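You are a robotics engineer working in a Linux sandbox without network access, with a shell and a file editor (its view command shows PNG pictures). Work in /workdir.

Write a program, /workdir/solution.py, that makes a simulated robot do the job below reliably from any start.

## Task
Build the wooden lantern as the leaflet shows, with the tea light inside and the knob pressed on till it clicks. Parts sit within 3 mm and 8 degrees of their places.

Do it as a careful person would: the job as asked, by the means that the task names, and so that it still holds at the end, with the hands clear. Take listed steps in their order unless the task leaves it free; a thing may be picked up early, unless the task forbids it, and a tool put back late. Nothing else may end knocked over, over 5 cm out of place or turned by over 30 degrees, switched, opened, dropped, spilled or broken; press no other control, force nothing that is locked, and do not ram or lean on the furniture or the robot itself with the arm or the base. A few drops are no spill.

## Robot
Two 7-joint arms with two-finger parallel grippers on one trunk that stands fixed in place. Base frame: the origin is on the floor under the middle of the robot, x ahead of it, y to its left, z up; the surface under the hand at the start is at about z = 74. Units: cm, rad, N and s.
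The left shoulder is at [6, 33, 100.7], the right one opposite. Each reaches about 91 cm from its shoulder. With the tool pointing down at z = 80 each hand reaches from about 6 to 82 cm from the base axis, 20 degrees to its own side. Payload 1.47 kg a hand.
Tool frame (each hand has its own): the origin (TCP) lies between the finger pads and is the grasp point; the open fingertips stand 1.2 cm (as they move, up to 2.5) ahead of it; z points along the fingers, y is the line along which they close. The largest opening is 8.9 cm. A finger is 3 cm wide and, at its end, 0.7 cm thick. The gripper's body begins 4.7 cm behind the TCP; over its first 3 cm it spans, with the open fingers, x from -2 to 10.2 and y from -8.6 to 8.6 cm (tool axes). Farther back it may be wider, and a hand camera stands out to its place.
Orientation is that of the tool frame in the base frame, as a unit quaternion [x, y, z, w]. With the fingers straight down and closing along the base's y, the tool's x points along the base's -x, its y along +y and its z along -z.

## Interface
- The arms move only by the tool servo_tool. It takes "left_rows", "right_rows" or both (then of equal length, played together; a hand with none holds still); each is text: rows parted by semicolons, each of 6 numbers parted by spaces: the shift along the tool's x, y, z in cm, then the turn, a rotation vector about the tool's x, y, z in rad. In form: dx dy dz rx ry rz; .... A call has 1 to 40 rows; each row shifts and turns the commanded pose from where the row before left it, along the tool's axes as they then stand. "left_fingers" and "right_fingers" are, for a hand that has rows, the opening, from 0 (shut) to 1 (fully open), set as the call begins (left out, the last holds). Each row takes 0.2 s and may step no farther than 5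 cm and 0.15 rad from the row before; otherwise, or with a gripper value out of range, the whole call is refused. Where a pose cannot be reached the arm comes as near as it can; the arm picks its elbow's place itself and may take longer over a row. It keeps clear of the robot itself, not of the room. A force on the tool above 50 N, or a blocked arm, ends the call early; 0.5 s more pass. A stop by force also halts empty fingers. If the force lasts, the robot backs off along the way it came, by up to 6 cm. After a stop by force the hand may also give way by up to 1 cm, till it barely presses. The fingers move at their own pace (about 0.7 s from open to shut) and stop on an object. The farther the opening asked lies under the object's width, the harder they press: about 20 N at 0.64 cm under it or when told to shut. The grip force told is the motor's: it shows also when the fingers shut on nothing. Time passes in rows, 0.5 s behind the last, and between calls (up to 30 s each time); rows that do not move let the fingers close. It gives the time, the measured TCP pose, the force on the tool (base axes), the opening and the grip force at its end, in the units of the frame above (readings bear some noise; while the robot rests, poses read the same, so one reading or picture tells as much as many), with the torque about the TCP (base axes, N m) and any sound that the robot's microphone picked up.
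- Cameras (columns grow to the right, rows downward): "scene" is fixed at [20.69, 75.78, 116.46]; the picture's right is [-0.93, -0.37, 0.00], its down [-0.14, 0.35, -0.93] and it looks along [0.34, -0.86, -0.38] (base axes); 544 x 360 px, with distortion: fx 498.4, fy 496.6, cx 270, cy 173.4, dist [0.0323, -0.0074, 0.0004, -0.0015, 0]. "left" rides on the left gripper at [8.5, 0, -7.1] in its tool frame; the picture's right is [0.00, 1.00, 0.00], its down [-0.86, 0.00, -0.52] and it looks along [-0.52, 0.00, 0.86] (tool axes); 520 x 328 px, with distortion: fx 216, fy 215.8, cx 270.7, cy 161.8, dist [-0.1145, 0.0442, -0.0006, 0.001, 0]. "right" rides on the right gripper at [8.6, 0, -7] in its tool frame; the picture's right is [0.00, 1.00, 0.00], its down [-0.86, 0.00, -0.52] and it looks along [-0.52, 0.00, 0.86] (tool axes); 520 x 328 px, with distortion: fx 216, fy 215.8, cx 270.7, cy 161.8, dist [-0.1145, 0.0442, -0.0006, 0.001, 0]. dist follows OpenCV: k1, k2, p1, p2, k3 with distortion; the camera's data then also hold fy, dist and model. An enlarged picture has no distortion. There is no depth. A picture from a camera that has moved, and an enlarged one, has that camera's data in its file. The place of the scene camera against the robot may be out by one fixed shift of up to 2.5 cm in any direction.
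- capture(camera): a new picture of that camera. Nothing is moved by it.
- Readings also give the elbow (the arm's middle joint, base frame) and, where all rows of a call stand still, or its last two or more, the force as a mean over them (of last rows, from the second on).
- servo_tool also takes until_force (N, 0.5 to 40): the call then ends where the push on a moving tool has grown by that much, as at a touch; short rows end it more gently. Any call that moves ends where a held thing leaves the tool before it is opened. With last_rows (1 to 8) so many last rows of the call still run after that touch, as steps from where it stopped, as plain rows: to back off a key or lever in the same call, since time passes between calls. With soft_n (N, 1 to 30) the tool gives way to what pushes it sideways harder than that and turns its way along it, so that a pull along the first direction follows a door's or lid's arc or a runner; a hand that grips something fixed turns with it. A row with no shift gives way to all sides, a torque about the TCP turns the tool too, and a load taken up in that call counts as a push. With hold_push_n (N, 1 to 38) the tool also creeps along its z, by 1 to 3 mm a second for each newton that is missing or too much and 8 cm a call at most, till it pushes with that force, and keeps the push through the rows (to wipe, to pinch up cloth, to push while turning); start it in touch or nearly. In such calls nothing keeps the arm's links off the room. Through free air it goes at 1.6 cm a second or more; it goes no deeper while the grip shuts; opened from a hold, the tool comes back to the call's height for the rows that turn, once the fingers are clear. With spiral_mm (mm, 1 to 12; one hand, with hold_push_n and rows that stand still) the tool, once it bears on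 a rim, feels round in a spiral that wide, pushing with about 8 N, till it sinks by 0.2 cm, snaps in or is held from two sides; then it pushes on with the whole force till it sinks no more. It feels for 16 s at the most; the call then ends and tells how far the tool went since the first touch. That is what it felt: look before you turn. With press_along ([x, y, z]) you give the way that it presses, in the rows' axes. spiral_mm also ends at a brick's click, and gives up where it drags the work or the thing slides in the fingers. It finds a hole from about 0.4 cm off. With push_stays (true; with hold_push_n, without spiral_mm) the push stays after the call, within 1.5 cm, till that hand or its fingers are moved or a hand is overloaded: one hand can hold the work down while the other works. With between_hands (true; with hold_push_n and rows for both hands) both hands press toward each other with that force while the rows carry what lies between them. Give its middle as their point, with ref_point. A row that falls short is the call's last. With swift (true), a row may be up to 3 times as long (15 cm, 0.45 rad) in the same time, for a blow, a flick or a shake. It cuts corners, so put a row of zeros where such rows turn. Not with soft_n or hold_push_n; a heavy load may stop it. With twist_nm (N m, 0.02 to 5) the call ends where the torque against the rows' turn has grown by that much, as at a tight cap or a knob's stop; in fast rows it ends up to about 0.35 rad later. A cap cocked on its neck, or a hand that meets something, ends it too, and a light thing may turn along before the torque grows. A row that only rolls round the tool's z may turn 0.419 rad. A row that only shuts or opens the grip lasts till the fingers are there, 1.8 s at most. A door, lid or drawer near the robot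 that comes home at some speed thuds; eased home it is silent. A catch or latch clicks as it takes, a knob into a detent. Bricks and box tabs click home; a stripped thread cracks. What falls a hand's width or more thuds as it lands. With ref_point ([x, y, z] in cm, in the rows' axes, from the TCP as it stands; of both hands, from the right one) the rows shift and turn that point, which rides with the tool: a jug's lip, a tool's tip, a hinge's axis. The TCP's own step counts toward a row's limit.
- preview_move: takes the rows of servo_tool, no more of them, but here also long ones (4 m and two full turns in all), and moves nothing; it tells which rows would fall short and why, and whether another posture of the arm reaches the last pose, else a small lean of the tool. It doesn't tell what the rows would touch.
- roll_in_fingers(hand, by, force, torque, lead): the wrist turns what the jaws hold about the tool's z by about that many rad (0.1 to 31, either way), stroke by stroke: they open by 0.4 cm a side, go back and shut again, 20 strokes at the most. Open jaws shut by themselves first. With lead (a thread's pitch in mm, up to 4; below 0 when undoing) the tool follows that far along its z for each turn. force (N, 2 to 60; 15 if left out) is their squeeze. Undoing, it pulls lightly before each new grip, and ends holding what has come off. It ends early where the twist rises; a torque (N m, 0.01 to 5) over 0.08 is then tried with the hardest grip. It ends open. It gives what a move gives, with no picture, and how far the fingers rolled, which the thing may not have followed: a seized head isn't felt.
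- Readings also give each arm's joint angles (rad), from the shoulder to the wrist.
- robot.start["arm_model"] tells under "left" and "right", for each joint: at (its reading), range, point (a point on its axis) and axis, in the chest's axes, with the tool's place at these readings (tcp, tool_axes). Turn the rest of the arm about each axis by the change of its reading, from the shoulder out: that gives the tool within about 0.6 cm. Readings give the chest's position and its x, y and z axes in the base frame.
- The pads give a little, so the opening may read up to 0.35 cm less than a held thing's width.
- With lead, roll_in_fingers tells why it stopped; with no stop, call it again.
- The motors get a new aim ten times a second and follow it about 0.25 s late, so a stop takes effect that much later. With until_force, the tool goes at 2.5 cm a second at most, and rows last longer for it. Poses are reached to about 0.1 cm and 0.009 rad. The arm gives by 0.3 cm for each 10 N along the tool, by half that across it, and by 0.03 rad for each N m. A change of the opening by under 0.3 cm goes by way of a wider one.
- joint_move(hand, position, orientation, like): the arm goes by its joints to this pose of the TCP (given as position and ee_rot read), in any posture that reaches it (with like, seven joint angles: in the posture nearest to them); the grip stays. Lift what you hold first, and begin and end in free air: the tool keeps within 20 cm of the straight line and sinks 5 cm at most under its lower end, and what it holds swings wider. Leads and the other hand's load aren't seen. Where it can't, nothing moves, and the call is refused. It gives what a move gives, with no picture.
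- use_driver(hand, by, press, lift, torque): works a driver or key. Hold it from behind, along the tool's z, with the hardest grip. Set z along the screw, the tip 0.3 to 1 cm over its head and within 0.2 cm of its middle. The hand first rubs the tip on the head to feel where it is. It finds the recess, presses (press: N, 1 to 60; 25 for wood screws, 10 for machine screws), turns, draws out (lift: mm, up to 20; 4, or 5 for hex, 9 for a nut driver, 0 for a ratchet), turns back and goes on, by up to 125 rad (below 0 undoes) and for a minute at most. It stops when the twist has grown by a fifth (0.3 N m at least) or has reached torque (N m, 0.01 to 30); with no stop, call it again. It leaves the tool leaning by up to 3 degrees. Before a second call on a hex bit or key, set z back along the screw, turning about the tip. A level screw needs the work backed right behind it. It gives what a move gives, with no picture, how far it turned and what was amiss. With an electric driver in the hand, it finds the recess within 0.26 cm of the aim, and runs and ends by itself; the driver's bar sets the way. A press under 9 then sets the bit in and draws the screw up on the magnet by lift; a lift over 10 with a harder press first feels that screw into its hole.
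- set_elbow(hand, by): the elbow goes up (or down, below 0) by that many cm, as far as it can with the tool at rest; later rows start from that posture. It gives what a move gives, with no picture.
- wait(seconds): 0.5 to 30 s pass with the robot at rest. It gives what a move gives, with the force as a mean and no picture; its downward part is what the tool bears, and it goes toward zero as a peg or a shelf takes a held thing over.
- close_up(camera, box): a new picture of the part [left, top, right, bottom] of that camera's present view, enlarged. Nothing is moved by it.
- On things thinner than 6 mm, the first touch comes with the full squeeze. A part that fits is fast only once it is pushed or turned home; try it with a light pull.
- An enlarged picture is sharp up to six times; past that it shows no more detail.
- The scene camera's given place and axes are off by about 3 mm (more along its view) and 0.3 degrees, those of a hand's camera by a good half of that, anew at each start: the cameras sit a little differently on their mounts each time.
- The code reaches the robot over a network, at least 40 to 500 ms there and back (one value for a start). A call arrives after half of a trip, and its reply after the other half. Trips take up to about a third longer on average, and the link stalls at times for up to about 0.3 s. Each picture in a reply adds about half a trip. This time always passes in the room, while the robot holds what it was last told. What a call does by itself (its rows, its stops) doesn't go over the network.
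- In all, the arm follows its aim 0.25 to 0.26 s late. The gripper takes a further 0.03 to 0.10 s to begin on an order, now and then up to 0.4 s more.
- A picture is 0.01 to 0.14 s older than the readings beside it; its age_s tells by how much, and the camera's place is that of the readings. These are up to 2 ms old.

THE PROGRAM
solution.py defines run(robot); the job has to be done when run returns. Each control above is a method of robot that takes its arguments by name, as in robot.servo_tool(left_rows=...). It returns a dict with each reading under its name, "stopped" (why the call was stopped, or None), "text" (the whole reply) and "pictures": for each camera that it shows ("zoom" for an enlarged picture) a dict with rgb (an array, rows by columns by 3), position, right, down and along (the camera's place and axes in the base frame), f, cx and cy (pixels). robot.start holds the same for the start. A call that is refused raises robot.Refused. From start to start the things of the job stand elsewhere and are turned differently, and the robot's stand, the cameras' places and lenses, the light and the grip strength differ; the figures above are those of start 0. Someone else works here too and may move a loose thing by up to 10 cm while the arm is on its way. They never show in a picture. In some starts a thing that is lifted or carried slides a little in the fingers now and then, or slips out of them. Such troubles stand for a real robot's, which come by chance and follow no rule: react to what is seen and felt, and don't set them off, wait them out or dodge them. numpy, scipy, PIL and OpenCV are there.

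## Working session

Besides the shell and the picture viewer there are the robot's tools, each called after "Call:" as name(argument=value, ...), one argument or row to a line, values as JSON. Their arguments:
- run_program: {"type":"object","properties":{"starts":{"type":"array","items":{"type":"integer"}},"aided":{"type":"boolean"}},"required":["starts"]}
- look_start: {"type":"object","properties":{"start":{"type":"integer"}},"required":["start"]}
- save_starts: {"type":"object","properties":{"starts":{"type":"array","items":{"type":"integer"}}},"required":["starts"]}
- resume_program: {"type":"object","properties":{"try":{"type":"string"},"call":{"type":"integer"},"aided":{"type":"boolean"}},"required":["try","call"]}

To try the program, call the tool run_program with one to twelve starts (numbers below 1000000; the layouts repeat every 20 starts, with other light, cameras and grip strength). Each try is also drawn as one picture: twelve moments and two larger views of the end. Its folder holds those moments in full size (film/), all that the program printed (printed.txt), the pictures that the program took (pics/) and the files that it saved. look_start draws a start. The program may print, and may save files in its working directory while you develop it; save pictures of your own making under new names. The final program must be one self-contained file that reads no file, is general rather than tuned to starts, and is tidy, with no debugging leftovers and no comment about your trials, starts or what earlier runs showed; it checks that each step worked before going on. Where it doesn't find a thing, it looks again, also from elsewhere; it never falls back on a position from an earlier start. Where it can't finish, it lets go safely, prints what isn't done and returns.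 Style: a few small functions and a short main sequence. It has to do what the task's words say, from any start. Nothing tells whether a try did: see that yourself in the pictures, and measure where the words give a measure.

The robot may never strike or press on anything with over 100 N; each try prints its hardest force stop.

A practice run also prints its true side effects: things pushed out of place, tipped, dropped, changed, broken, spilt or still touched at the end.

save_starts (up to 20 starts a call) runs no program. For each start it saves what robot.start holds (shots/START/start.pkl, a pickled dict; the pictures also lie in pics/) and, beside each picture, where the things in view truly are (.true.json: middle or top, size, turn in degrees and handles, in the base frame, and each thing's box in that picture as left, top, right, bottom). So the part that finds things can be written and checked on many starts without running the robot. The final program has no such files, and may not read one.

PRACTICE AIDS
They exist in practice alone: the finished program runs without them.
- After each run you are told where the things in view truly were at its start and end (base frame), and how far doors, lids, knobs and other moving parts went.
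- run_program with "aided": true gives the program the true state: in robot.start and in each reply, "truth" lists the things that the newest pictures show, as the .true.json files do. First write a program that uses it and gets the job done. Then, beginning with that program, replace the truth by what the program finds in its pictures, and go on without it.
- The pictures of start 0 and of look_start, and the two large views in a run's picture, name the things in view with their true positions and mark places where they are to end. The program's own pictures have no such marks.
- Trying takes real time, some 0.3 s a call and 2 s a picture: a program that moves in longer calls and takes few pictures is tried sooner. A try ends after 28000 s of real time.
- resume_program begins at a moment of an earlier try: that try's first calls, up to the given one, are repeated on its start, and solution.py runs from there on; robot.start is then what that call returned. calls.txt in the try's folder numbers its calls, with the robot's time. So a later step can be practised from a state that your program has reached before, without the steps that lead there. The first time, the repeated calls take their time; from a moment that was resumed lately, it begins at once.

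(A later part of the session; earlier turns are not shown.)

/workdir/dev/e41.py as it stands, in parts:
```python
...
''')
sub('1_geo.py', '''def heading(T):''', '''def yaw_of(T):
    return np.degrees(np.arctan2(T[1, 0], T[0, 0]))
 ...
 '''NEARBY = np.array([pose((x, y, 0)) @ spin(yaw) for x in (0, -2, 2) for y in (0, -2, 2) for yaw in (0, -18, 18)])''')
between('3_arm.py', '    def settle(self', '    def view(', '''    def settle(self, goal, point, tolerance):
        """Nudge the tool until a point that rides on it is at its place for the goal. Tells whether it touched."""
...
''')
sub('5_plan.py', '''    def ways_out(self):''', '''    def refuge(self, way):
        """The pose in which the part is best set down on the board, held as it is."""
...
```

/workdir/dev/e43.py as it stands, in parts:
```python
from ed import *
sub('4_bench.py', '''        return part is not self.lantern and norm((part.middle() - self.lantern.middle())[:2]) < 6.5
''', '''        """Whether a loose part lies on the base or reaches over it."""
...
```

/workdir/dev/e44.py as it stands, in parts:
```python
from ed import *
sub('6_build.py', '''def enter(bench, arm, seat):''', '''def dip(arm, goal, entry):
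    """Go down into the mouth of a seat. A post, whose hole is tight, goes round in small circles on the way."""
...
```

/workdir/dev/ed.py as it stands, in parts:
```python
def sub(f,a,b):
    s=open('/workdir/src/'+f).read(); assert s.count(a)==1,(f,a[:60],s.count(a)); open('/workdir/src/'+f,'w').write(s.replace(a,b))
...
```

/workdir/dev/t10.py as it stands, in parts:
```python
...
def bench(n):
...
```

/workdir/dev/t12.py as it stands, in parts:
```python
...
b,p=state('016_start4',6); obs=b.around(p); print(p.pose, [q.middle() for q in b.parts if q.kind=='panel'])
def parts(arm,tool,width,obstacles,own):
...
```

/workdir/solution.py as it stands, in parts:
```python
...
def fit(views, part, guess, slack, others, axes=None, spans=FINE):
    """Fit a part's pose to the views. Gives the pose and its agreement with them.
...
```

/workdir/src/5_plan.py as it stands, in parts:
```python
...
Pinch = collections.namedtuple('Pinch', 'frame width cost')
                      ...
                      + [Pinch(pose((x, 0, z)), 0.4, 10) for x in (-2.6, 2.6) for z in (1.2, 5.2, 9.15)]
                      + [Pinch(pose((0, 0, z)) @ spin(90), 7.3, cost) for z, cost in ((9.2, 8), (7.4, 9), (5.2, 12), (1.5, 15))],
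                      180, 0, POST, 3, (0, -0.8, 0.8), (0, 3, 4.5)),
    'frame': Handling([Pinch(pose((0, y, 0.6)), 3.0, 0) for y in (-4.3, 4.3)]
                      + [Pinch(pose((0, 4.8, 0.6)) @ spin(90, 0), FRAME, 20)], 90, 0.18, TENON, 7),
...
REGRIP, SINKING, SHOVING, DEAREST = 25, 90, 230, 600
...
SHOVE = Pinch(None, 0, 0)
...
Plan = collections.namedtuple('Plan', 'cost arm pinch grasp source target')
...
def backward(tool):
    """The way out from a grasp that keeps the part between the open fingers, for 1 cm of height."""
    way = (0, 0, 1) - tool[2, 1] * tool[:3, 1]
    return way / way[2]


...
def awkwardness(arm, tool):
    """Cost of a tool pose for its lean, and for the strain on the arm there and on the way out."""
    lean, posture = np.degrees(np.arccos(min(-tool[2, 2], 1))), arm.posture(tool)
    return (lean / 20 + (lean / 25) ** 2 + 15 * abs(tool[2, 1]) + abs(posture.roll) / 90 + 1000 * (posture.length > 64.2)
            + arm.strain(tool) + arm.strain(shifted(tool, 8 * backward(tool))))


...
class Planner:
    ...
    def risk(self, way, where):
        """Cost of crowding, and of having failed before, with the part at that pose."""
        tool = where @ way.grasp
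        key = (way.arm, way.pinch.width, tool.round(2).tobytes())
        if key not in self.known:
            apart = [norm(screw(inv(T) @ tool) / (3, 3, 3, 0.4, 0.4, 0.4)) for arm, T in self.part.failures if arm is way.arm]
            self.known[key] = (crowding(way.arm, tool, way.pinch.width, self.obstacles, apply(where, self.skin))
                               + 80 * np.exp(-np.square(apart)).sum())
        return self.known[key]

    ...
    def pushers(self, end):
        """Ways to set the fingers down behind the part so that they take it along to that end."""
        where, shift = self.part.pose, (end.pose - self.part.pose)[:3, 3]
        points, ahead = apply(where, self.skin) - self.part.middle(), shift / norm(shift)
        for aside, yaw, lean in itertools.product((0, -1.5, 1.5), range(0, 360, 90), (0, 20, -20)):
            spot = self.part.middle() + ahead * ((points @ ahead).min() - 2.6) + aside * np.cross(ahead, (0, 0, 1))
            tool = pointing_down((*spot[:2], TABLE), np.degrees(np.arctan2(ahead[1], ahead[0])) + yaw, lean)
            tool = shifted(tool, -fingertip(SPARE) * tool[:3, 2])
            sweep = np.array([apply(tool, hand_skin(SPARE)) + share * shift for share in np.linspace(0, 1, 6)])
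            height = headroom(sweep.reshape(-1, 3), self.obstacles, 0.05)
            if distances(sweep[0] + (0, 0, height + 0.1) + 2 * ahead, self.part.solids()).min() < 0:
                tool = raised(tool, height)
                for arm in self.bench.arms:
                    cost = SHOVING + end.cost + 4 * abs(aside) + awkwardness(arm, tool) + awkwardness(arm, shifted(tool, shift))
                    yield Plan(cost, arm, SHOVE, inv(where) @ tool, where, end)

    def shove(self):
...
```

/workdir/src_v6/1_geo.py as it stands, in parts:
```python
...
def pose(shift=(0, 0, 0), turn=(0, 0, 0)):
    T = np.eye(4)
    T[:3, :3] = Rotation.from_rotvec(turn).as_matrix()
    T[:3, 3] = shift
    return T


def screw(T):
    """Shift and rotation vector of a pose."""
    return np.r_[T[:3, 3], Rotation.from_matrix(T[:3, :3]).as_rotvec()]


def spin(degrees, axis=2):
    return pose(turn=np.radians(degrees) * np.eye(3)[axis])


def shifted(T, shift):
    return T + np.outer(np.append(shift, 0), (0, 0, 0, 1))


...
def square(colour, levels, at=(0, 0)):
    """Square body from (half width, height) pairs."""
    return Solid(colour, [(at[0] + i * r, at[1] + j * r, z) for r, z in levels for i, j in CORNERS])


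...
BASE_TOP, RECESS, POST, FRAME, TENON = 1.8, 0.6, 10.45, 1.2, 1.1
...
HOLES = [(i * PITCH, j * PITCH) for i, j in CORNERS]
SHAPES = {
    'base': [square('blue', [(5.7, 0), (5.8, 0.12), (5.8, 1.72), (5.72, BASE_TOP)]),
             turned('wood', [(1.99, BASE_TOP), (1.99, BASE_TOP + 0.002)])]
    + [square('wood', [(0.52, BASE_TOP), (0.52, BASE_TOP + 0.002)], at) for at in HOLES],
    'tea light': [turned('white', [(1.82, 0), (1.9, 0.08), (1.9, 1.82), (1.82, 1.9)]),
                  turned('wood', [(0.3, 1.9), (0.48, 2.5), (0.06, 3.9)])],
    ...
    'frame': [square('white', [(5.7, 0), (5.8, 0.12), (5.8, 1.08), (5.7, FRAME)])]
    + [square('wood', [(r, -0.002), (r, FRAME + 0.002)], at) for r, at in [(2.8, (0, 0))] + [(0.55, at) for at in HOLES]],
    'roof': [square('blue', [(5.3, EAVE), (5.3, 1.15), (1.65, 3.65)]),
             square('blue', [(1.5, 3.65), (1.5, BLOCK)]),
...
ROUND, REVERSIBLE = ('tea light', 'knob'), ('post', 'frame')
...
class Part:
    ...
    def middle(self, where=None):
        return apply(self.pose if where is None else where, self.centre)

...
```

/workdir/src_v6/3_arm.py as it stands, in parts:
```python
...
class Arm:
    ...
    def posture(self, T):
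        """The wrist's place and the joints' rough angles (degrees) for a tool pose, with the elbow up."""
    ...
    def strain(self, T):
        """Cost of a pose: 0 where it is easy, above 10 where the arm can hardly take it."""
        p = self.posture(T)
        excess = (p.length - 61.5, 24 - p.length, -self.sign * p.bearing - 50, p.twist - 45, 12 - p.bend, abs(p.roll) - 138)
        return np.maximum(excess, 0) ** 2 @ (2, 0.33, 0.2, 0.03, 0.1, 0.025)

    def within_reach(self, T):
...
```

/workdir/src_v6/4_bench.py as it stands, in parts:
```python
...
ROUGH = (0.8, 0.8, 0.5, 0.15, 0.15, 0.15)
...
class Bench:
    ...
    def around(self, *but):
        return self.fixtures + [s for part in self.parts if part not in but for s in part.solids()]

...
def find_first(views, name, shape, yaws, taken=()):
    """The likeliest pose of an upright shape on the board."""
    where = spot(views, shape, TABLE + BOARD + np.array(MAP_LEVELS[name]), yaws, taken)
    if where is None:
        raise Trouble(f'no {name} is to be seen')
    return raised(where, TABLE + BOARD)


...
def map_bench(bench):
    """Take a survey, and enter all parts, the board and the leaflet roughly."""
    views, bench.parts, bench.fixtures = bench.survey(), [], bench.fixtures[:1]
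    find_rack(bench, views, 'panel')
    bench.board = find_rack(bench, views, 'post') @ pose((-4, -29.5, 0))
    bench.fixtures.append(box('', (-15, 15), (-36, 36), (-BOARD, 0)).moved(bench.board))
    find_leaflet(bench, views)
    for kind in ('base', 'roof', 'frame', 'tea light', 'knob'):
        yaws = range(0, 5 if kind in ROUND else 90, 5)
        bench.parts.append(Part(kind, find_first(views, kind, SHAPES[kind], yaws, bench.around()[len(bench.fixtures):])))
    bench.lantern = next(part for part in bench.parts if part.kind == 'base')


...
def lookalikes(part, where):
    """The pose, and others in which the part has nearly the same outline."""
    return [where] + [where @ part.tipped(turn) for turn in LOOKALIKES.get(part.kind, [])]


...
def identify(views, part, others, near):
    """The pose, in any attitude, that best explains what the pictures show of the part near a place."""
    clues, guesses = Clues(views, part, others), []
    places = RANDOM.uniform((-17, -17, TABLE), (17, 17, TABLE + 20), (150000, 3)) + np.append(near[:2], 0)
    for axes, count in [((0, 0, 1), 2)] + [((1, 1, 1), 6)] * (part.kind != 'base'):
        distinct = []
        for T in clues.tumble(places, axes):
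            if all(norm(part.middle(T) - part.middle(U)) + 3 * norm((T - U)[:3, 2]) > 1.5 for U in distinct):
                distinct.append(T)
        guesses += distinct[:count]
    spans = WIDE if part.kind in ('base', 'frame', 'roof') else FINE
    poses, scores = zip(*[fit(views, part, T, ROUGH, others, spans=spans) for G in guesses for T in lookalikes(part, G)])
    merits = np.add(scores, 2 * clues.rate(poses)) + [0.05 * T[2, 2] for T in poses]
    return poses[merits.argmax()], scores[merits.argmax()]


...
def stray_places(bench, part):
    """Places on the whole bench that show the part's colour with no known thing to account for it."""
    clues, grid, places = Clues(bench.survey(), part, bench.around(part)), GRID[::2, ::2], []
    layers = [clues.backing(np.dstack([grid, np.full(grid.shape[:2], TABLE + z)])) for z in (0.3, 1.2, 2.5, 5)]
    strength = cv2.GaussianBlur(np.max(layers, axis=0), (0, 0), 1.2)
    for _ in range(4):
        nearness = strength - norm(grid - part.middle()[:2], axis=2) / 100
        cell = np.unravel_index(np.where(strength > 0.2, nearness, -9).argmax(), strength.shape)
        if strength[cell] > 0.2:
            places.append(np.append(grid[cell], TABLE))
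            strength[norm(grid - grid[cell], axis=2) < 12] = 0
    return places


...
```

```bash
cd /workdir/dev; cat > e.py <<'E'
from ed import *
sub('1_geo.py',"""    + [square('wood', [(r, -0.002), (r, FRAME + 0.002)], at) for r, at in [(2.8, (0, 0))] + [(0.55, at) for at in HOLES]],
""","""    + [square('wood', [(r, -0.002), (r, FRAME + 0.002)], at) for r, at in zip([2.8] + 4 * [0.55], [(0, 0)] + HOLES)],
""")
sub('3_arm.py',"""        excess = (p.length - 61.5, 24 - p.length, -self.sign * p.bearing - 50, p.twist - 45, 12 - p.bend, abs(p.roll) - 138)
""","""        excess = (p.length - 61.5, 24 - p.length, -self.sign * p.bearing - 50,
                  p.twist - 45, 12 - p.bend, abs(p.roll) - 138)
""")
sub('4_bench.py',"""        yaws = range(0, 5 if kind in ROUND else 90, 5)
        bench.parts.append(Part(kind, find_first(views, kind, SHAPES[kind], yaws, bench.around()[len(bench.fixtures):])))
""","""        yaws, taken = range(0, 5 if kind in ROUND else 90, 5), bench.around()[len(bench.fixtures):]
        bench.parts.append(Part(kind, find_first(views, kind, SHAPES[kind], yaws, taken)))
""")
sub('4_bench.py',"""    poses, scores = zip(*[fit(views, part, T, ROUGH, others, spans=spans) for G in guesses for T in lookalikes(part, G)])
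""","""    guesses = [T for guess in guesses for T in lookalikes(part, guess)]
    poses, scores = zip(*[fit(views, part, T, ROUGH, others, spans=spans) for T in guesses])
""")
sub('4_bench.py',"""        nearness = strength - norm(grid - part.middle()[:2], axis=2) / 100
        cell = np.unravel_index(np.where(strength > 0.2, nearness, -9).argmax(), strength.shape)
""","""        promise = strength - norm(grid - part.middle()[:2], axis=2) / 100
        cell = np.unravel_index(np.where(strength > 0.2, promise, -9).argmax(), strength.shape)
""")
sub('5_plan.py',"""                      + [Pinch(pose((0, 0, z)) @ spin(90), 7.3, cost) for z, cost in ((9.2, 8), (7.4, 9), (5.2, 12), (1.5, 15))],
""","""                      + [Pinch(pose((0, 0, z)) @ spin(90), 7.3, cost)
                         for z, cost in ((9.2, 8), (7.4, 9), (5.2, 12), (1.5, 15))],
""")
sub('5_plan.py',"""    return (lean / 20 + (lean / 25) ** 2 + 15 * abs(tool[2, 1]) + abs(posture.roll) / 90 + 1000 * (posture.length > 64.2)
            + arm.strain(tool) + arm.strain(shifted(tool, 8 * backward(tool))))
""","""    return (lean / 20 + (lean / 25) ** 2 + 15 * abs(tool[2, 1]) + abs(posture.roll) / 90
            + 1000 * (posture.length > 64.2) + arm.strain(tool) + arm.strain(shifted(tool, 8 * backward(tool))))
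""")
sub('5_plan.py',"""            apart = [norm(screw(inv(T) @ tool) / (3, 3, 3, 0.4, 0.4, 0.4)) for arm, T in self.part.failures if arm is way.arm]
""","""            failed = [T for arm, T in self.part.failures if arm is way.arm]
            apart = [norm(screw(inv(T) @ tool) / (3, 3, 3, 0.4, 0.4, 0.4)) for T in failed]
""")
sub('5_plan.py',"""                    cost = SHOVING + end.cost + 4 * abs(aside) + awkwardness(arm, tool) + awkwardness(arm, shifted(tool, shift))
                    yield Plan(cost, arm, SHOVE, inv(where) @ tool, where, end)
""","""                    cost = end.cost + 4 * abs(aside) + awkwardness(arm, tool) + awkwardness(arm, shifted(tool, shift))
                    yield Plan(SHOVING + cost, arm, SHOVE, inv(where) @ tool, where, end)
""")
sub('6_build.py',"""    \"\"\"Fill one of the seats with a part of that kind. One that is hard to take waits, and so does the seat it lies by.\"\"\"""",
"""    \"\"\"Fill one of the seats with a part of that kind. One that is hard to take waits, as does the seat it lies by.\"\"\"""")
E
python3 e.py; cd ..; ./mk.sh; awk 'length>120{print FILENAME": "FNR": "length}' src/*.py; cp -r src src_v7; wc -l solution.py; grep -n "open(\|pickle\|truth" solution.py
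```

```text
1571 solution.py
```

Call:
run_program(
  starts=[100,101,102,103,104,105,106,107,108,109],
  aided=false,
)

```text
start 100: the program ran to its end; ended at 858 s after 429 calls; force stops 0; side effects: none; picture: runs/027_start100/film.png
truly, at the start (base frame, cm): battery tea light middle [35.0, 17.1, 76.8], turned 10.0 degrees; lantern post middle [42.5, 33.0, 81.3], turned -90.0 degrees; lantern post middle [47.5, 33.0, 81.3], turned -90.0 degrees; lantern post middle [52.5, 33.0, 81.3], turned -90.0 degrees; lantern post middle [57.5, 33.0, 81.3], turned -90.0 degrees; lantern panel middle [44.0, 21.0, 80.1], turned -90.0 degrees; lantern panel middle [48.0, 21.0, 80.1], turned -90.0 degrees; lantern panel middle [52.0, 21.0, 80.1], turned -90.0 degrees; lantern panel middle [56.0, 21.0, 80.1], turned -90.0 degrees; lantern frame middle [53.5, -12.5, 75.5], turned -86.0 degrees; lantern roof middle [35.5, -22.9, 78.0], turned 57.0 degrees; lantern knob middle [62.7, 1.5, 75.3], turned -126.0 degrees; lantern base middle [50.0, 3.5, 75.8], turned -90.0 degrees; lantern project board middle [46.0, 3.5, 75.1], turned -90.0 degrees; lantern leaflet middle [79.7, 4.5, 87.3], turned -89.0 degrees; blue sock middle [69.9, 49.6, 74.4], its own corners (two of the hem, then the upper outer ends) [[55.8, 53.3, 74.5], [69.1, 43.0, 74.5], [85.1, 50.2, 74.6], [82.4, 55.3, 74.7]], the middle of its top edge [67.0, 50.0, 74.1], 100% lying open
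truly, at the end (base frame, cm): battery tea light middle [49.9, 3.5, 78.0], turned 7.0 degrees; lantern post middle [54.2, -0.7, 81.9], turned -89.0 degrees; lantern post middle [54.1, 7.7, 81.9], turned -89.0 degrees; lantern post middle [45.8, -0.8, 81.9], turned -89.0 degrees; lantern post middle [45.7, 7.6, 81.9], turned -90.0 degrees; lantern panel middle [54.2, 3.5, 81.9], turned -88.0 degrees; lantern panel middle [50.1, -0.7, 81.9], turned 1.0 degrees; lantern panel middle [49.9, 7.6, 81.9], turned 1.0 degrees; lantern panel middle [45.8, 3.4, 81.9], turned -89.0 degrees; lantern frame middle [50.0, 3.5, 87.8], turned -89.0 degrees; lantern roof middle [50.0, 3.5, 90.7], turned 1.0 degrees; lantern knob middle [50.0, 3.5, 94.1], turned -40.0 degrees
The lantern is built.

start 101: the program ran to its end; ended at 733 s after 406 calls; force stops 0; side effects: none; picture: runs/027_start101/film.png
truly, at the start (base frame, cm): battery tea light middle [40.6, 16.4, 76.8], turned 54.0 degrees; lantern post middle [47.5, 28.0, 81.3], turned -90.0 degrees; lantern post middle [52.5, 28.0, 81.3], turned -90.0 degrees; lantern post middle [57.5, 28.0, 81.3], turned -90.0 degrees; lantern post middle [62.5, 28.0, 81.3], turned -90.0 degrees; lantern panel middle [49.0, 16.0, 80.1], turned -90.0 degrees; lantern panel middle [53.0, 16.0, 80.1], turned -90.0 degrees; lantern panel middle [57.0, 16.0, 80.1], turned -90.0 degrees; lantern panel middle [61.0, 16.0, 80.1], turned -90.0 degrees; lantern frame middle [58.5, -17.5, 75.5], turned -86.0 degrees; lantern roof middle [45.8, -38.4, 77.9], turned -63.0 degrees; lantern knob middle [38.1, -23.1, 76.2], turned -88.0 degrees; lantern base middle [55.0, -1.5, 75.8], turned -90.0 degrees; lantern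 project board middle [51.0, -1.5, 75.1], turned -90.0 degrees
truly, at the end (base frame, cm): battery tea light middle [54.8, -1.6, 78.0], turned 149.0 degrees; lantern post middle [59.1, -5.8, 81.9], turned -90.0 degrees; lantern post middle [59.1, 2.6, 81.9], turned -90.0 degrees; lantern post middle [50.7, -5.8, 81.9], turned -90.0 degrees; lantern post middle [50.7, 2.6, 81.9], turned -89.0 degrees; lantern panel middle [59.1, -1.6, 81.9], turned -90.0 degrees; lantern panel middle [54.9, -5.8, 81.9], turned 0.0 degrees; lantern panel middle [55.0, 2.6, 81.9], turned 0.0 degrees; lantern panel middle [50.8, -1.6, 81.9], turned -90.0 degrees; lantern frame middle [54.9, -1.5, 87.8], turned -90.0 degrees; lantern roof middle [55.0, -1.5, 90.7], turned 0.0 degrees; lantern knob middle [55.0, -1.5, 94.1], turned -74.0 degrees
The lantern is built.

start 102: the program ran to its end; ended at 1106 s after 576 calls; force stops 0; side effects: none; picture: runs/027_start102/film.png
truly, at the start (base frame, cm): battery tea light middle [28.2, -26.5, 76.8], turned 161.0 degrees; lantern post middle [37.5, 18.0, 81.3], turned -90.0 degrees; lantern post middle [42.5, 18.0, 81.3], turned -90.0 degrees; lantern post middle [47.5, 18.0, 81.3], turned -90.0 degrees; lantern post middle [52.5, 18.0, 81.3], turned -90.0 degrees; lantern panel middle [39.0, 6.0, 80.1], turned -90.0 degrees; lantern panel middle [43.0, 6.0, 80.1], turned -90.0 degrees; lantern panel middle [47.0, 6.0, 80.1], turned -90.0 degrees; lantern panel middle [51.0, 6.0, 80.1], turned -90.0 degrees; lantern frame middle [48.5, -27.5, 75.5], turned -86.0 degrees; lantern roof middle [44.2, -54.0, 77.1], turned -63.0 degrees; lantern knob middle [49.5, -38.9, 76.2], turned 100.0 degrees;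 lantern project board middle [41.0, -11.5, 75.1], turned -90.0 degrees; lantern leaflet middle [68.7, -3.9, 87.3], turned -88.0 degrees; lantern base middle [45.0, -11.5, 75.8], turned -90.0 degrees; blue sock middle [64.9, 34.5, 74.4], its own corners (two of the hem, then the upper outer ends) [[50.8, 38.3, 74.5], [64.1, 28.0, 74.5], [80.1, 35.2, 74.6], [77.4, 40.3, 74.7]], the middle of its top edge [62.1, 35.0, 74.1], 100% lying open
truly, at the end (base frame, cm): battery tea light middle [45.3, -11.3, 78.0], turned -166.0 degrees; lantern post middle [49.6, -15.4, 81.9], turned -179.0 degrees; lantern post middle [49.4, -7.1, 81.9], turned -89.0 degrees; lantern post middle [41.2, -15.6, 81.9], turned -88.0 degrees; lantern post middle [41.0, -7.2, 81.9], turned -179.0 degrees; lantern panel middle [49.5, -11.3, 81.9], turned -90.0 degrees; lantern panel middle [45.4, -15.5, 81.9], turned -179.0 degrees; lantern panel middle [45.3, -7.1, 81.9], turned -179.0 degrees; lantern panel middle [41.0, -11.3, 81.9], turned -89.0 degrees; lantern frame middle [45.3, -11.3, 87.8], turned -89.0 degrees; lantern roof middle [45.3, -11.3, 90.7], turned 1.0 degrees; lantern knob middle [45.3, -11.3, 94.1], turned 128.0 degrees
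Trying again: the frame is not where it was
Trying again: the knob slipped out of the fingers
Putting off: the knob is hard to take where it lies
The lantern is built.

start 103: the program ran to its end; ended at 783 s after 422 calls; force stops 0; side effects: none; picture: runs/027_start103/film.png
truly, at the start (base frame, cm): battery tea light middle [43.1, 16.7, 76.8], turned 110.0 degrees; lantern post middle [47.5, 28.0, 81.3], turned -90.0 degrees; lantern post middle [52.5, 28.0, 81.3], turned -90.0 degrees; lantern post middle [57.5, 28.0, 81.3], turned -90.0 degrees; lantern post middle [62.5, 28.0, 81.3], turned -90.0 degrees; lantern panel middle [49.0, 16.0, 80.1], turned -90.0 degrees; lantern panel middle [53.0, 16.0, 80.1], turned -90.0 degrees; lantern panel middle [57.0, 16.0, 80.1], turned -90.0 degrees; lantern panel middle [61.0, 16.0, 80.1], turned -90.0 degrees; lantern frame middle [44.2, -16.9, 75.5], turned 26.0 degrees; lantern roof middle [50.0, -34.8, 78.0], turned -43.0 degrees; lantern knob middle [62.0, -43.8, 75.3], turned 96.0 degrees; lantern base middle [55.0, -1.5, 75.8], turned -90.0 degrees; lantern project board middle [51.0, -1.5, 75.1], turned -90.0 degrees; blue sock middle [74.9, 44.6, 74.4], its own corners (two of the hem, then the upper outer ends) [[60.8, 48.3, 74.5], [74.1, 38.0, 74.5], [90.1, 45.2, 74.6], [87.4, 50.3, 74.7]], the middle of its top edge [72.0, 45.0, 74.1], 100% lying open; lantern leaflet middle [78.2, -8.2, 87.3], turned -91.0 degrees
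truly, at the end (base frame, cm): battery tea light middle [54.9, -1.7, 78.0], turned -122.0 degrees; lantern post middle [59.1, -5.8, 81.9], turned -89.0 degrees; lantern post middle [59.1, 2.6, 81.9], turned -90.0 degrees; lantern post middle [50.7, -5.9, 81.9], turned -90.0 degrees; lantern post middle [50.7, 2.5, 81.9], turned -90.0 degrees; lantern panel middle [59.1, -1.6, 81.9], turned -90.0 degrees; lantern panel middle [55.0, -5.8, 81.9], turned 1.0 degrees; lantern panel middle [54.9, 2.5, 81.9], turned 0.0 degrees; lantern panel middle [50.7, -1.7, 81.9], turned -90.0 degrees; lantern frame middle [54.9, -1.6, 87.8], turned 0.0 degrees; lantern roof middle [54.9, -1.6, 90.7], turned 0.0 degrees; lantern knob middle [54.9, -1.6, 94.1], turned 142.0 degrees
The lantern is built.

start 104: the program ran to its end; ended at 1865 s after 889 calls; force stops 200, the hardest at 56 N; side effects: none; picture: runs/027_start104/film.png
truly, at the start (base frame, cm): battery tea light middle [36.8, -22.7, 76.8], turned -170.0 degrees; lantern post middle [42.5, 33.0, 81.3], turned -90.0 degrees; lantern post middle [47.5, 33.0, 81.3], turned -90.0 degrees; lantern post middle [52.5, 33.0, 81.3], turned -90.0 degrees; lantern post middle [57.5, 33.0, 81.3], turned -90.0 degrees; lantern panel middle [44.0, 21.0, 80.1], turned -90.0 degrees; lantern panel middle [48.0, 21.0, 80.1], turned -90.0 degrees; lantern panel middle [52.0, 21.0, 80.1], turned -90.0 degrees; lantern panel middle [56.0, 21.0, 80.1], turned -90.0 degrees; lantern frame middle [53.5, -12.5, 75.5], turned -86.0 degrees; lantern roof middle [44.6, -34.7, 77.7], turned -116.0 degrees; lantern knob middle [38.2, -16.8, 76.2], turned 135.0 degrees; lantern project board middle [46.0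, 3.5, 75.1], turned -90.0 degrees; lantern base middle [50.0, 3.5, 75.8], turned -90.0 degrees; lantern leaflet middle [72.7, -2.6, 87.3], turned -89.0 degrees; blue sock middle [69.9, 49.5, 74.4], its own corners (two of the hem, then the upper outer ends) [[55.8, 53.2, 74.5], [69.1, 42.9, 74.5], [85.1, 50.2, 74.6], [82.4, 55.2, 74.7]], the middle of its top edge [67.1, 50.0, 74.1], 100% lying open
truly, at the end (base frame, cm): battery tea light middle [50.0, 3.4, 78.0], turned -160.0 degrees; lantern post middle [42.5, 33.0, 81.3], turned -90.0 degrees; lantern post middle [47.5, 33.0, 81.3], turned -90.0 degrees; lantern post middle [52.5, 33.0, 81.3], turned -90.0 degrees; lantern post middle [57.5, 33.0, 81.3], turned -90.0 degrees; lantern panel middle [44.0, 21.0, 80.1], turned -90.0 degrees; lantern panel middle [48.0, 21.0, 80.1], turned -90.0 degrees; lantern panel middle [52.0, 21.0, 80.1], turned -90.0 degrees; lantern panel middle [56.0, 21.0, 80.1], turned -90.0 degrees; lantern frame middle [53.5, -12.5, 75.5], turned -86.0 degrees; lantern roof middle [44.6, -34.7, 77.7], turned -116.0 degrees; lantern knob middle [38.2, -16.8, 76.2], turned 135.0 degrees
 now the measured one
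Trying again: the right arm was stopped on its way: stopped in row 14 (right hand): the force on the tool passed its limit at 50 N (the readings are from after the stop); the commanded pose is now the measured one
Trying again: the right arm was stopped on its way: stopped in row 14 (right hand): the force on the tool passed its limit at 50 N (the readings are from after the stop); the commanded pose is now the measured one
Trying again: the right arm was stopped on its way: stopped in row 14 (right hand): the force on the tool passed its limit at 50 N (the readings are from after the stop); the commanded pose is now the measured one
Trying again: the right arm was stopped on its way: stopped in row 14 (right hand): the force on the tool passed its limit at 50 N (the readings are from after the stop); the commanded pose is now the measured one
Trying again: the right arm was stopped on its way: stopped in row 14 (right hand): the force on the tool passed its limit at 50 N (the readings are from after the stop); the commanded pose is now the measured one
Trying again: the right arm was stopped on its way: stopped in row 14 (right hand): the force on the tool passed its limit at 50 N (the readings are from after the stop); the commanded pose is now the measured one
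Trying again: the right arm was stopped on its way: stopped in row 14 (right hand): the force on the tool passed its limit at 50 N (the readings are from after the stop); the commanded pose is now the measured one
Trying again: the right arm was stopped on its way: stopped in row 14 (right hand): the force on the tool passed its limit at 50 N (the readings are from after the stop); the commanded pose is now the measured one
Trying again: the right arm was stopped on its way: stopped in row 14 (right hand): the force on the tool passed its limit at 50 N (the readings are from after the stop); the commanded pose is now the measured one
Trying again: the right arm was stopped on its way: stopped in row 14 (right hand): the force on the tool passed its limit at 50 N (the readings are from after the stop); the commanded pose is now the measured one
Trying again: the right arm was stopped on its way: stopped in row 14 (right hand): the force on the tool passed its limit at 50 N (the readings are from after the stop); the commanded pose is now the measured one
Not done: the post could not be put in. Not in place: panel, panel, panel, panel, post, post, post, post, roof, frame, knob

start 105: the program ran to its end; ended at 803 s after 435 calls; force stops 0; side effects: none; picture: runs/027_start105/film.png
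truly, at the start (base frame, cm): battery tea light middle [54.8, 5.7, 76.8], turned -107.0 degrees; lantern post middle [37.5, 28.0, 81.3], turned -90.0 degrees; lantern post middle [42.5, 28.0, 81.3], turned -90.0 degrees; lantern post middle [47.5, 28.0, 81.3], turned -90.0 degrees; lantern post middle [52.5, 28.0, 81.3], turned -90.0 degrees; lantern panel middle [39.0, 16.0, 80.1], turned -90.0 degrees; lantern panel middle [43.0, 16.0, 80.1], turned -90.0 degrees; lantern panel middle [47.0, 16.0, 80.1], turned -90.0 degrees; lantern panel middle [51.0, 16.0, 80.1], turned -90.0 degrees; lantern frame middle [29.8, -9.5, 75.5], turned -44.0 degrees; lantern roof middle [33.3, -33.8, 78.0], turned 17.0 degrees; lantern knob middle [54.8, -34.3, 76.2], turned 48.0 degrees; lantern base middle [45.0, -1.5, 75.8], turned -90.0 degrees; lantern project board middle [41.0, -1.5, 75.1], turned -90.0 degrees; lantern leaflet middle [71.4, -14.1, 87.3], turned -84.0 degrees
truly, at the end (base frame, cm): battery tea light middle [45.1, -1.6, 78.0], turned -33.0 degrees; lantern post middle [49.3, -5.8, 81.9], turned -92.0 degrees; lantern post middle [49.4, 2.6, 81.9], turned -90.0 degrees; lantern post middle [40.9, -5.8, 81.9], turned 180.0 degrees; lantern post middle [40.9, 2.6, 81.9], turned -88.0 degrees; lantern panel middle [49.3, -1.6, 81.9], turned -90.0 degrees; lantern panel middle [45.1, -5.8, 81.9], turned 0.0 degrees; lantern panel middle [45.2, 2.6, 81.9], turned 0.0 degrees; lantern panel middle [41.0, -1.6, 81.9], turned -90.0 degrees; lantern frame middle [45.1, -1.6, 87.8], turned -90.0 degrees; lantern roof middle [45.1, -1.6, 90.7], turned 0.0 degrees; lantern knob middle [45.1, -1.6, 94.1], turned 120.0 degrees
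The lantern is built.

start 106: the program ran to its end; ended at 802 s after 422 calls; force stops 0; side effects: none; picture: runs/027_start106/film.png
truly, at the start (base frame, cm): battery tea light middle [55.4, 2.3, 76.8], turned -167.0 degrees; lantern post middle [57.5, 23.0, 81.3], turned -90.0 degrees; lantern post middle [62.5, 23.0, 81.3], turned -90.0 degrees; lantern post middle [67.5, 23.0, 81.3], turned -90.0 degrees; lantern post middle [72.5, 23.0, 81.3], turned -90.0 degrees; lantern panel middle [59.0, 11.0, 80.1], turned -90.0 degrees; lantern panel middle [63.0, 11.0, 80.1], turned -90.0 degrees; lantern panel middle [67.0, 11.0, 80.1], turned -90.0 degrees; lantern panel middle [71.0, 11.0, 80.1], turned -90.0 degrees; lantern frame middle [66.7, -20.8, 75.5], turned -75.0 degrees; lantern roof middle [60.3, -42.2, 78.0], turned -147.0 degrees; lantern knob middle [51.1, -27.5, 76.2], turned 18.0 degrees; lantern project board middle [61.0, -6.5, 75.1], turned -90.0 degrees; lantern base middle [65.0, -6.5, 75.8], turned -90.0 degrees
truly, at the end (base frame, cm): battery tea light middle [65.0, -6.7, 78.0], turned 113.0 degrees; lantern post middle [69.2, -10.8, 81.9], turned -89.0 degrees; lantern post middle [69.2, -2.5, 81.9], turned -90.0 degrees; lantern post middle [60.8, -10.8, 81.9], turned -91.0 degrees; lantern post middle [60.8, -2.4, 81.9], turned -90.0 degrees; lantern panel middle [69.2, -6.6, 81.9], turned -90.0 degrees; lantern panel middle [65.0, -10.8, 81.9], turned 0.0 degrees; lantern panel middle [65.1, -2.5, 81.9], turned -1.0 degrees; lantern panel middle [60.9, -6.6, 81.9], turned -90.0 degrees; lantern frame middle [65.0, -6.7, 87.8], turned -90.0 degrees; lantern roof middle [65.0, -6.7, 90.7], turned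 -180.0 degrees; lantern knob middle [65.0, -6.7, 94.1], turned 37.0 degrees
The lantern is built.

start 107: the program ran to its end; ended at 872 s after 458 calls; force stops 0; side effects: none; picture: runs/027_start107/film.png
truly, at the start (base frame, cm): battery tea light middle [43.9, -23.5, 76.8], turned -131.0 degrees; lantern post middle [42.5, 18.0, 81.3], turned -90.0 degrees; lantern post middle [47.5, 18.0, 81.3], turned -90.0 degrees; lantern post middle [52.5, 18.0, 81.3], turned -90.0 degrees; lantern post middle [57.5, 18.0, 81.3], turned -90.0 degrees; lantern panel middle [44.0, 6.0, 80.1], turned -90.0 degrees; lantern panel middle [48.0, 6.0, 80.1], turned -90.0 degrees; lantern panel middle [52.0, 6.0, 80.1], turned -90.0 degrees; lantern panel middle [56.0, 6.0, 80.1], turned -90.0 degrees; lantern frame middle [56.2, -31.6, 75.5], turned 85.0 degrees; lantern roof middle [45.6, -52.3, 77.1], turned 146.0 degrees; lantern knob middle [64.8, -45.1, 75.3], turned -151.0 degrees; lantern base middle [50.0, -11.5, 75.8], turned -90.0 degrees; lantern project board middle [46.0, -11.5, 75.1], turned -90.0 degrees; lantern leaflet middle [76.5, -2.4, 87.3], turned -83.0 degrees
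truly, at the end (base frame, cm): battery tea light middle [50.4, -11.2, 78.0], turned -120.0 degrees; lantern post middle [54.6, -15.3, 81.9], turned -180.0 degrees; lantern post middle [54.5, -6.9, 81.9], turned -90.0 degrees; lantern post middle [46.2, -15.4, 81.9], turned -180.0 degrees; lantern post middle [46.1, -7.0, 81.9], turned -177.0 degrees; lantern panel middle [54.5, -11.1, 81.9], turned -89.0 degrees; lantern panel middle [50.4, -15.4, 81.9], turned -179.0 degrees; lantern panel middle [50.3, -6.9, 81.9], turned 1.0 degrees; lantern panel middle [46.2, -11.3, 81.9], turned -90.0 degrees; lantern frame middle [50.4, -11.1, 87.8], turned 91.0 degrees; lantern roof middle [50.4, -11.2, 90.7], turned -179.0 degrees; lantern knob middle [50.4, -11.2, 94.1], turned -128.0 degrees
The lantern is built.

start 108: the program ran to its end; ended at 782 s after 431 calls; force stops 0; side effects: none; picture: runs/027_start108/film.png
truly, at the start (base frame, cm): battery tea light middle [65.8, -16.7, 76.8], turned 56.0 degrees; lantern post middle [47.5, 13.0, 81.3], turned -90.0 degrees; lantern post middle [52.5, 13.0, 81.3], turned -90.0 degrees; lantern post middle [57.5, 13.0, 81.3], turned -90.0 degrees; lantern post middle [62.5, 13.0, 81.3], turned -90.0 degrees; lantern panel middle [49.0, 1.0, 80.1], turned -90.0 degrees; lantern panel middle [53.0, 1.0, 80.1], turned -90.0 degrees; lantern panel middle [57.0, 1.0, 80.1], turned -90.0 degrees; lantern panel middle [61.0, 1.0, 80.1], turned -90.0 degrees; lantern frame middle [38.0, -19.1, 75.5], turned -85.0 degrees; lantern roof middle [52.9, -51.4, 78.0], turned 158.0 degrees; lantern knob middle [77.6, -51.0, 75.3], turned 36.0 degrees; lantern base middle [55.0, -16.5, 75.8], turned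 -90.0 degrees; lantern project board middle [51.0, -16.5, 75.1], turned -90.0 degrees
truly, at the end (base frame, cm): battery tea light middle [55.0, -16.6, 78.0], turned 70.0 degrees; lantern post middle [59.2, -20.7, 81.9], turned -90.0 degrees; lantern post middle [59.2, -12.3, 81.9], turned -90.0 degrees; lantern post middle [50.8, -20.7, 81.9], turned -179.0 degrees; lantern post middle [50.8, -12.4, 81.9], turned -180.0 degrees; lantern panel middle [59.2, -16.6, 81.9], turned -90.0 degrees; lantern panel middle [55.1, -20.7, 81.9], turned -180.0 degrees; lantern panel middle [55.0, -12.3, 81.9], turned 180.0 degrees; lantern panel middle [50.8, -16.5, 81.9], turned -90.0 degrees; lantern frame middle [55.0, -16.5, 87.8], turned -90.0 degrees; lantern roof middle [55.1, -16.6, 90.7], turned -180.0 degrees; lantern knob middle [55.1, -16.6, 94.1], turned 67.0 degrees
The lantern is built.

start 109: the program ran to its end; ended at 1610 s after 778 calls; force stops 0; side effects: none; picture: runs/027_start109/film.png
truly, at the start (base frame, cm): battery tea light middle [28.1, -27.4, 76.8], turned 131.0 degrees; lantern post middle [37.5, 13.0, 81.3], turned -90.0 degrees; lantern post middle [42.5, 13.0, 81.3], turned -90.0 degrees; lantern post middle [47.5, 13.0, 81.3], turned -90.0 degrees; lantern post middle [52.5, 13.0, 81.3], turned -90.0 degrees; lantern panel middle [39.0, 1.0, 80.1], turned -90.0 degrees; lantern panel middle [43.0, 1.0, 80.1], turned -90.0 degrees; lantern panel middle [47.0, 1.0, 80.1], turned -90.0 degrees; lantern panel middle [51.0, 1.0, 80.1], turned -90.0 degrees; lantern frame middle [48.5, -32.5, 75.5], turned -86.0 degrees; lantern roof middle [29.1, -18.1, 78.0], turned -2.0 degrees; lantern knob middle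 [38.5, -51.3, 76.2], turned 2.0 degrees; lantern base middle [45.0, -16.5, 75.8], turned -90.0 degrees; lantern project board middle [41.0, -16.5, 75.1], turned -90.0 degrees; lantern leaflet middle [71.6, -28.2, 87.3], turned -80.0 degrees
truly, at the end (base frame, cm): battery tea light middle [44.9, -16.4, 78.0], turned 164.0 degrees; lantern post middle [40.7, -12.2, 81.9], turned 89.0 degrees; lantern post middle [40.7, -20.6, 81.9], turned -90.0 degrees; lantern post middle [49.2, -12.2, 81.9], turned -180.0 degrees; lantern panel middle [44.9, -20.6, 81.9], turned 180.0 degrees; lantern panel middle [49.2, -16.4, 81.9], turned -91.0 degrees; lantern panel middle [40.7, -16.4, 81.9], turned -90.0 degrees; lantern panel middle [45.0, -12.3, 81.9], turned -180.0 degrees; lantern frame middle [45.0, -16.4, 87.8], turned -90.0 degrees; lantern roof middle [45.0, -16.4, 90.7], turned -90.0 degrees; lantern knob middle [45.0, -16.4, 94.1], turned 54.0 degrees; lantern base middle [44.9, -16.4, 75.8], turned -90.0 degrees; lantern project board middle [41.0, -16.5, 75.1], turned -90.0 degrees
Trying again: the post slipped out of the fingers
Putting off: the post is hard to take where it lies
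Trying again: the post slipped out of the fingers
Trying again: the post slipped out of the fingers
Putting off: the post is not to be found
Putting off: the post is not to be found
The lantern is built.
```

```bash
cd /workdir/runs/027_start104; ls . film pics | head -60; head -12 printed.txt | cut -c1-260; sed -n 50,100p calls.txt | cut -c1-260
```

```text
.:
calls.txt
film
film.png
pics
printed.txt
solution.py

film:
00_0s.png
01_63s.png
02_102s.png
03_178s.png
04_290s.png
05_452s.png
06_629s.png
07_866s.png
08_1069s.png
09_1316s.png
10_1544s.png
11_1865s.png

pics:
000_left.json
000_left.png
000_right.json
000_right.png
000_scene.json
000_scene.png
006_right.json
006_right.png
008_right.json
008_right.png
014_left.json
014_left.png
016_left.json
016_left.png
020_zoom.json
020_zoom.png
024_zoom.json
024_zoom.png
027_zoom.json
027_zoom.png
031_zoom.json
031_zoom.png
033_zoom.json
033_zoom.png
036_zoom.json
036_zoom.png
043_zoom.json
043_zoom.png
046_zoom.json
046_zoom.png
049_zoom.json
049_zoom.png
052_zoom.json
052_zoom.png
055_zoom.json
055_zoom.png
058_zoom.json
Trying again: the right arm was stopped on its way: stopped in row 14 (right hand): the force on the tool passed its limit at 55 N (the readings are from after the stop); the commanded pose is now the measured one
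Trying again: the right arm was stopped on its way: stopped in row 14 (right hand): the force on the tool passed its limit at 50 N (the readings are from after the stop); the commanded pose is now the measured one
Trying again: the right arm was stopped on its way: stopped in row 13 (right hand): the force on the tool passed its limit at 50 N (the readings are from after the stop); the commanded pose is now the measured one
Trying again: the right arm was stopped on its way: stopped in row 14 (right hand): the force on the tool passed its limit at 50 N (the readings are from after the stop); the commanded pose is now the measured one
Trying again: the right arm was stopped on its way: stopped in row 14 (right hand): the force on the tool passed its limit at 52 N (the readings are from after the stop); the commanded pose is now the measured one
Trying again: the right arm was stopped on its way: stopped in row 13 (right hand): the force on the tool passed its limit at 50 N (the readings are from after the stop); the commanded pose is now the measured one
Trying again: the right arm was stopped on its way: stopped in row 14 (right hand): the force on the tool passed its limit at 53 N (the readings are from after the stop); the commanded pose is now the measured one
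Trying again: the right arm was stopped on its way: stopped in row 13 (right hand): the force on the tool passed its limit at 50 N (the readings are from after the stop); the commanded pose is now the measured one
Trying again: the right arm was stopped on its way: stopped in row 13 (right hand): the force on the tool passed its limit at 50 N (the readings are from after the stop); the commanded pose is now the measured one
Trying again: the right arm was stopped on its way: stopped in row 14 (right hand): the force on the tool passed its limit at 50 N (the readings are from after the stop); the commanded pose is now the measured one
Trying again: the right arm was stopped on its way: stopped in row 14 (right hand): the force on the tool passed its limit at 50 N (the readings are from after the stop); the commanded pose is now the measured one
Trying again: the right arm was stopped on its way: stopped in row 14 (right hand): the force on the tool passed its limit at 50 N (the readings are from after the stop); the commanded pose is now the measured one
50 106.8 s close_up
51 115.1 s servo_tool
52 115.3 s close_up
53 119.7 s servo_tool
54 119.9 s close_up
55 124.0 s servo_tool
56 125.1 s servo_tool
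57 125.4 s close_up
58 128.3 s servo_tool
59 129.3 s servo_tool
60 130.5 s servo_tool
61 132.7 s servo_tool
62 137.5 s servo_tool
63 138.7 s servo_tool
64 139.0 s close_up
65 140.4 s servo_tool
66 141.5 s servo_tool
67 144.1 s servo_tool
68 145.6 s servo_tool
69 146.8 s servo_tool
70 148.0 s servo_tool
71 149.9 s servo_tool
72 152.6 s servo_tool
73 152.8 s close_up
74 156.6 s servo_tool
75 156.8 s close_up
76 162.6 s servo_tool
77 163.0 s close_up
78 166.7 s servo_tool
79 169.9 s servo_tool
80 170.9 s servo_tool
81 171.2 s close_up
82 174.8 s servo_tool
83 178.2 s servo_tool
84 179.2 s servo_tool
85 179.4 s close_up
86 183.0 s servo_tool
87 186.1 s servo_tool
88 187.1 s servo_tool
89 187.4 s close_up
90 191.0 s servo_tool
91 194.1 s servo_tool
92 195.0 s servo_tool
93 195.3 s close_up
94 199.0 s servo_tool
95 202.2 s servo_tool
96 203.2 s servo_tool
97 203.5 s close_up
98 207.0 s servo_tool
99 210.5 s servo_tool
100 211.6 s servo_tool
```

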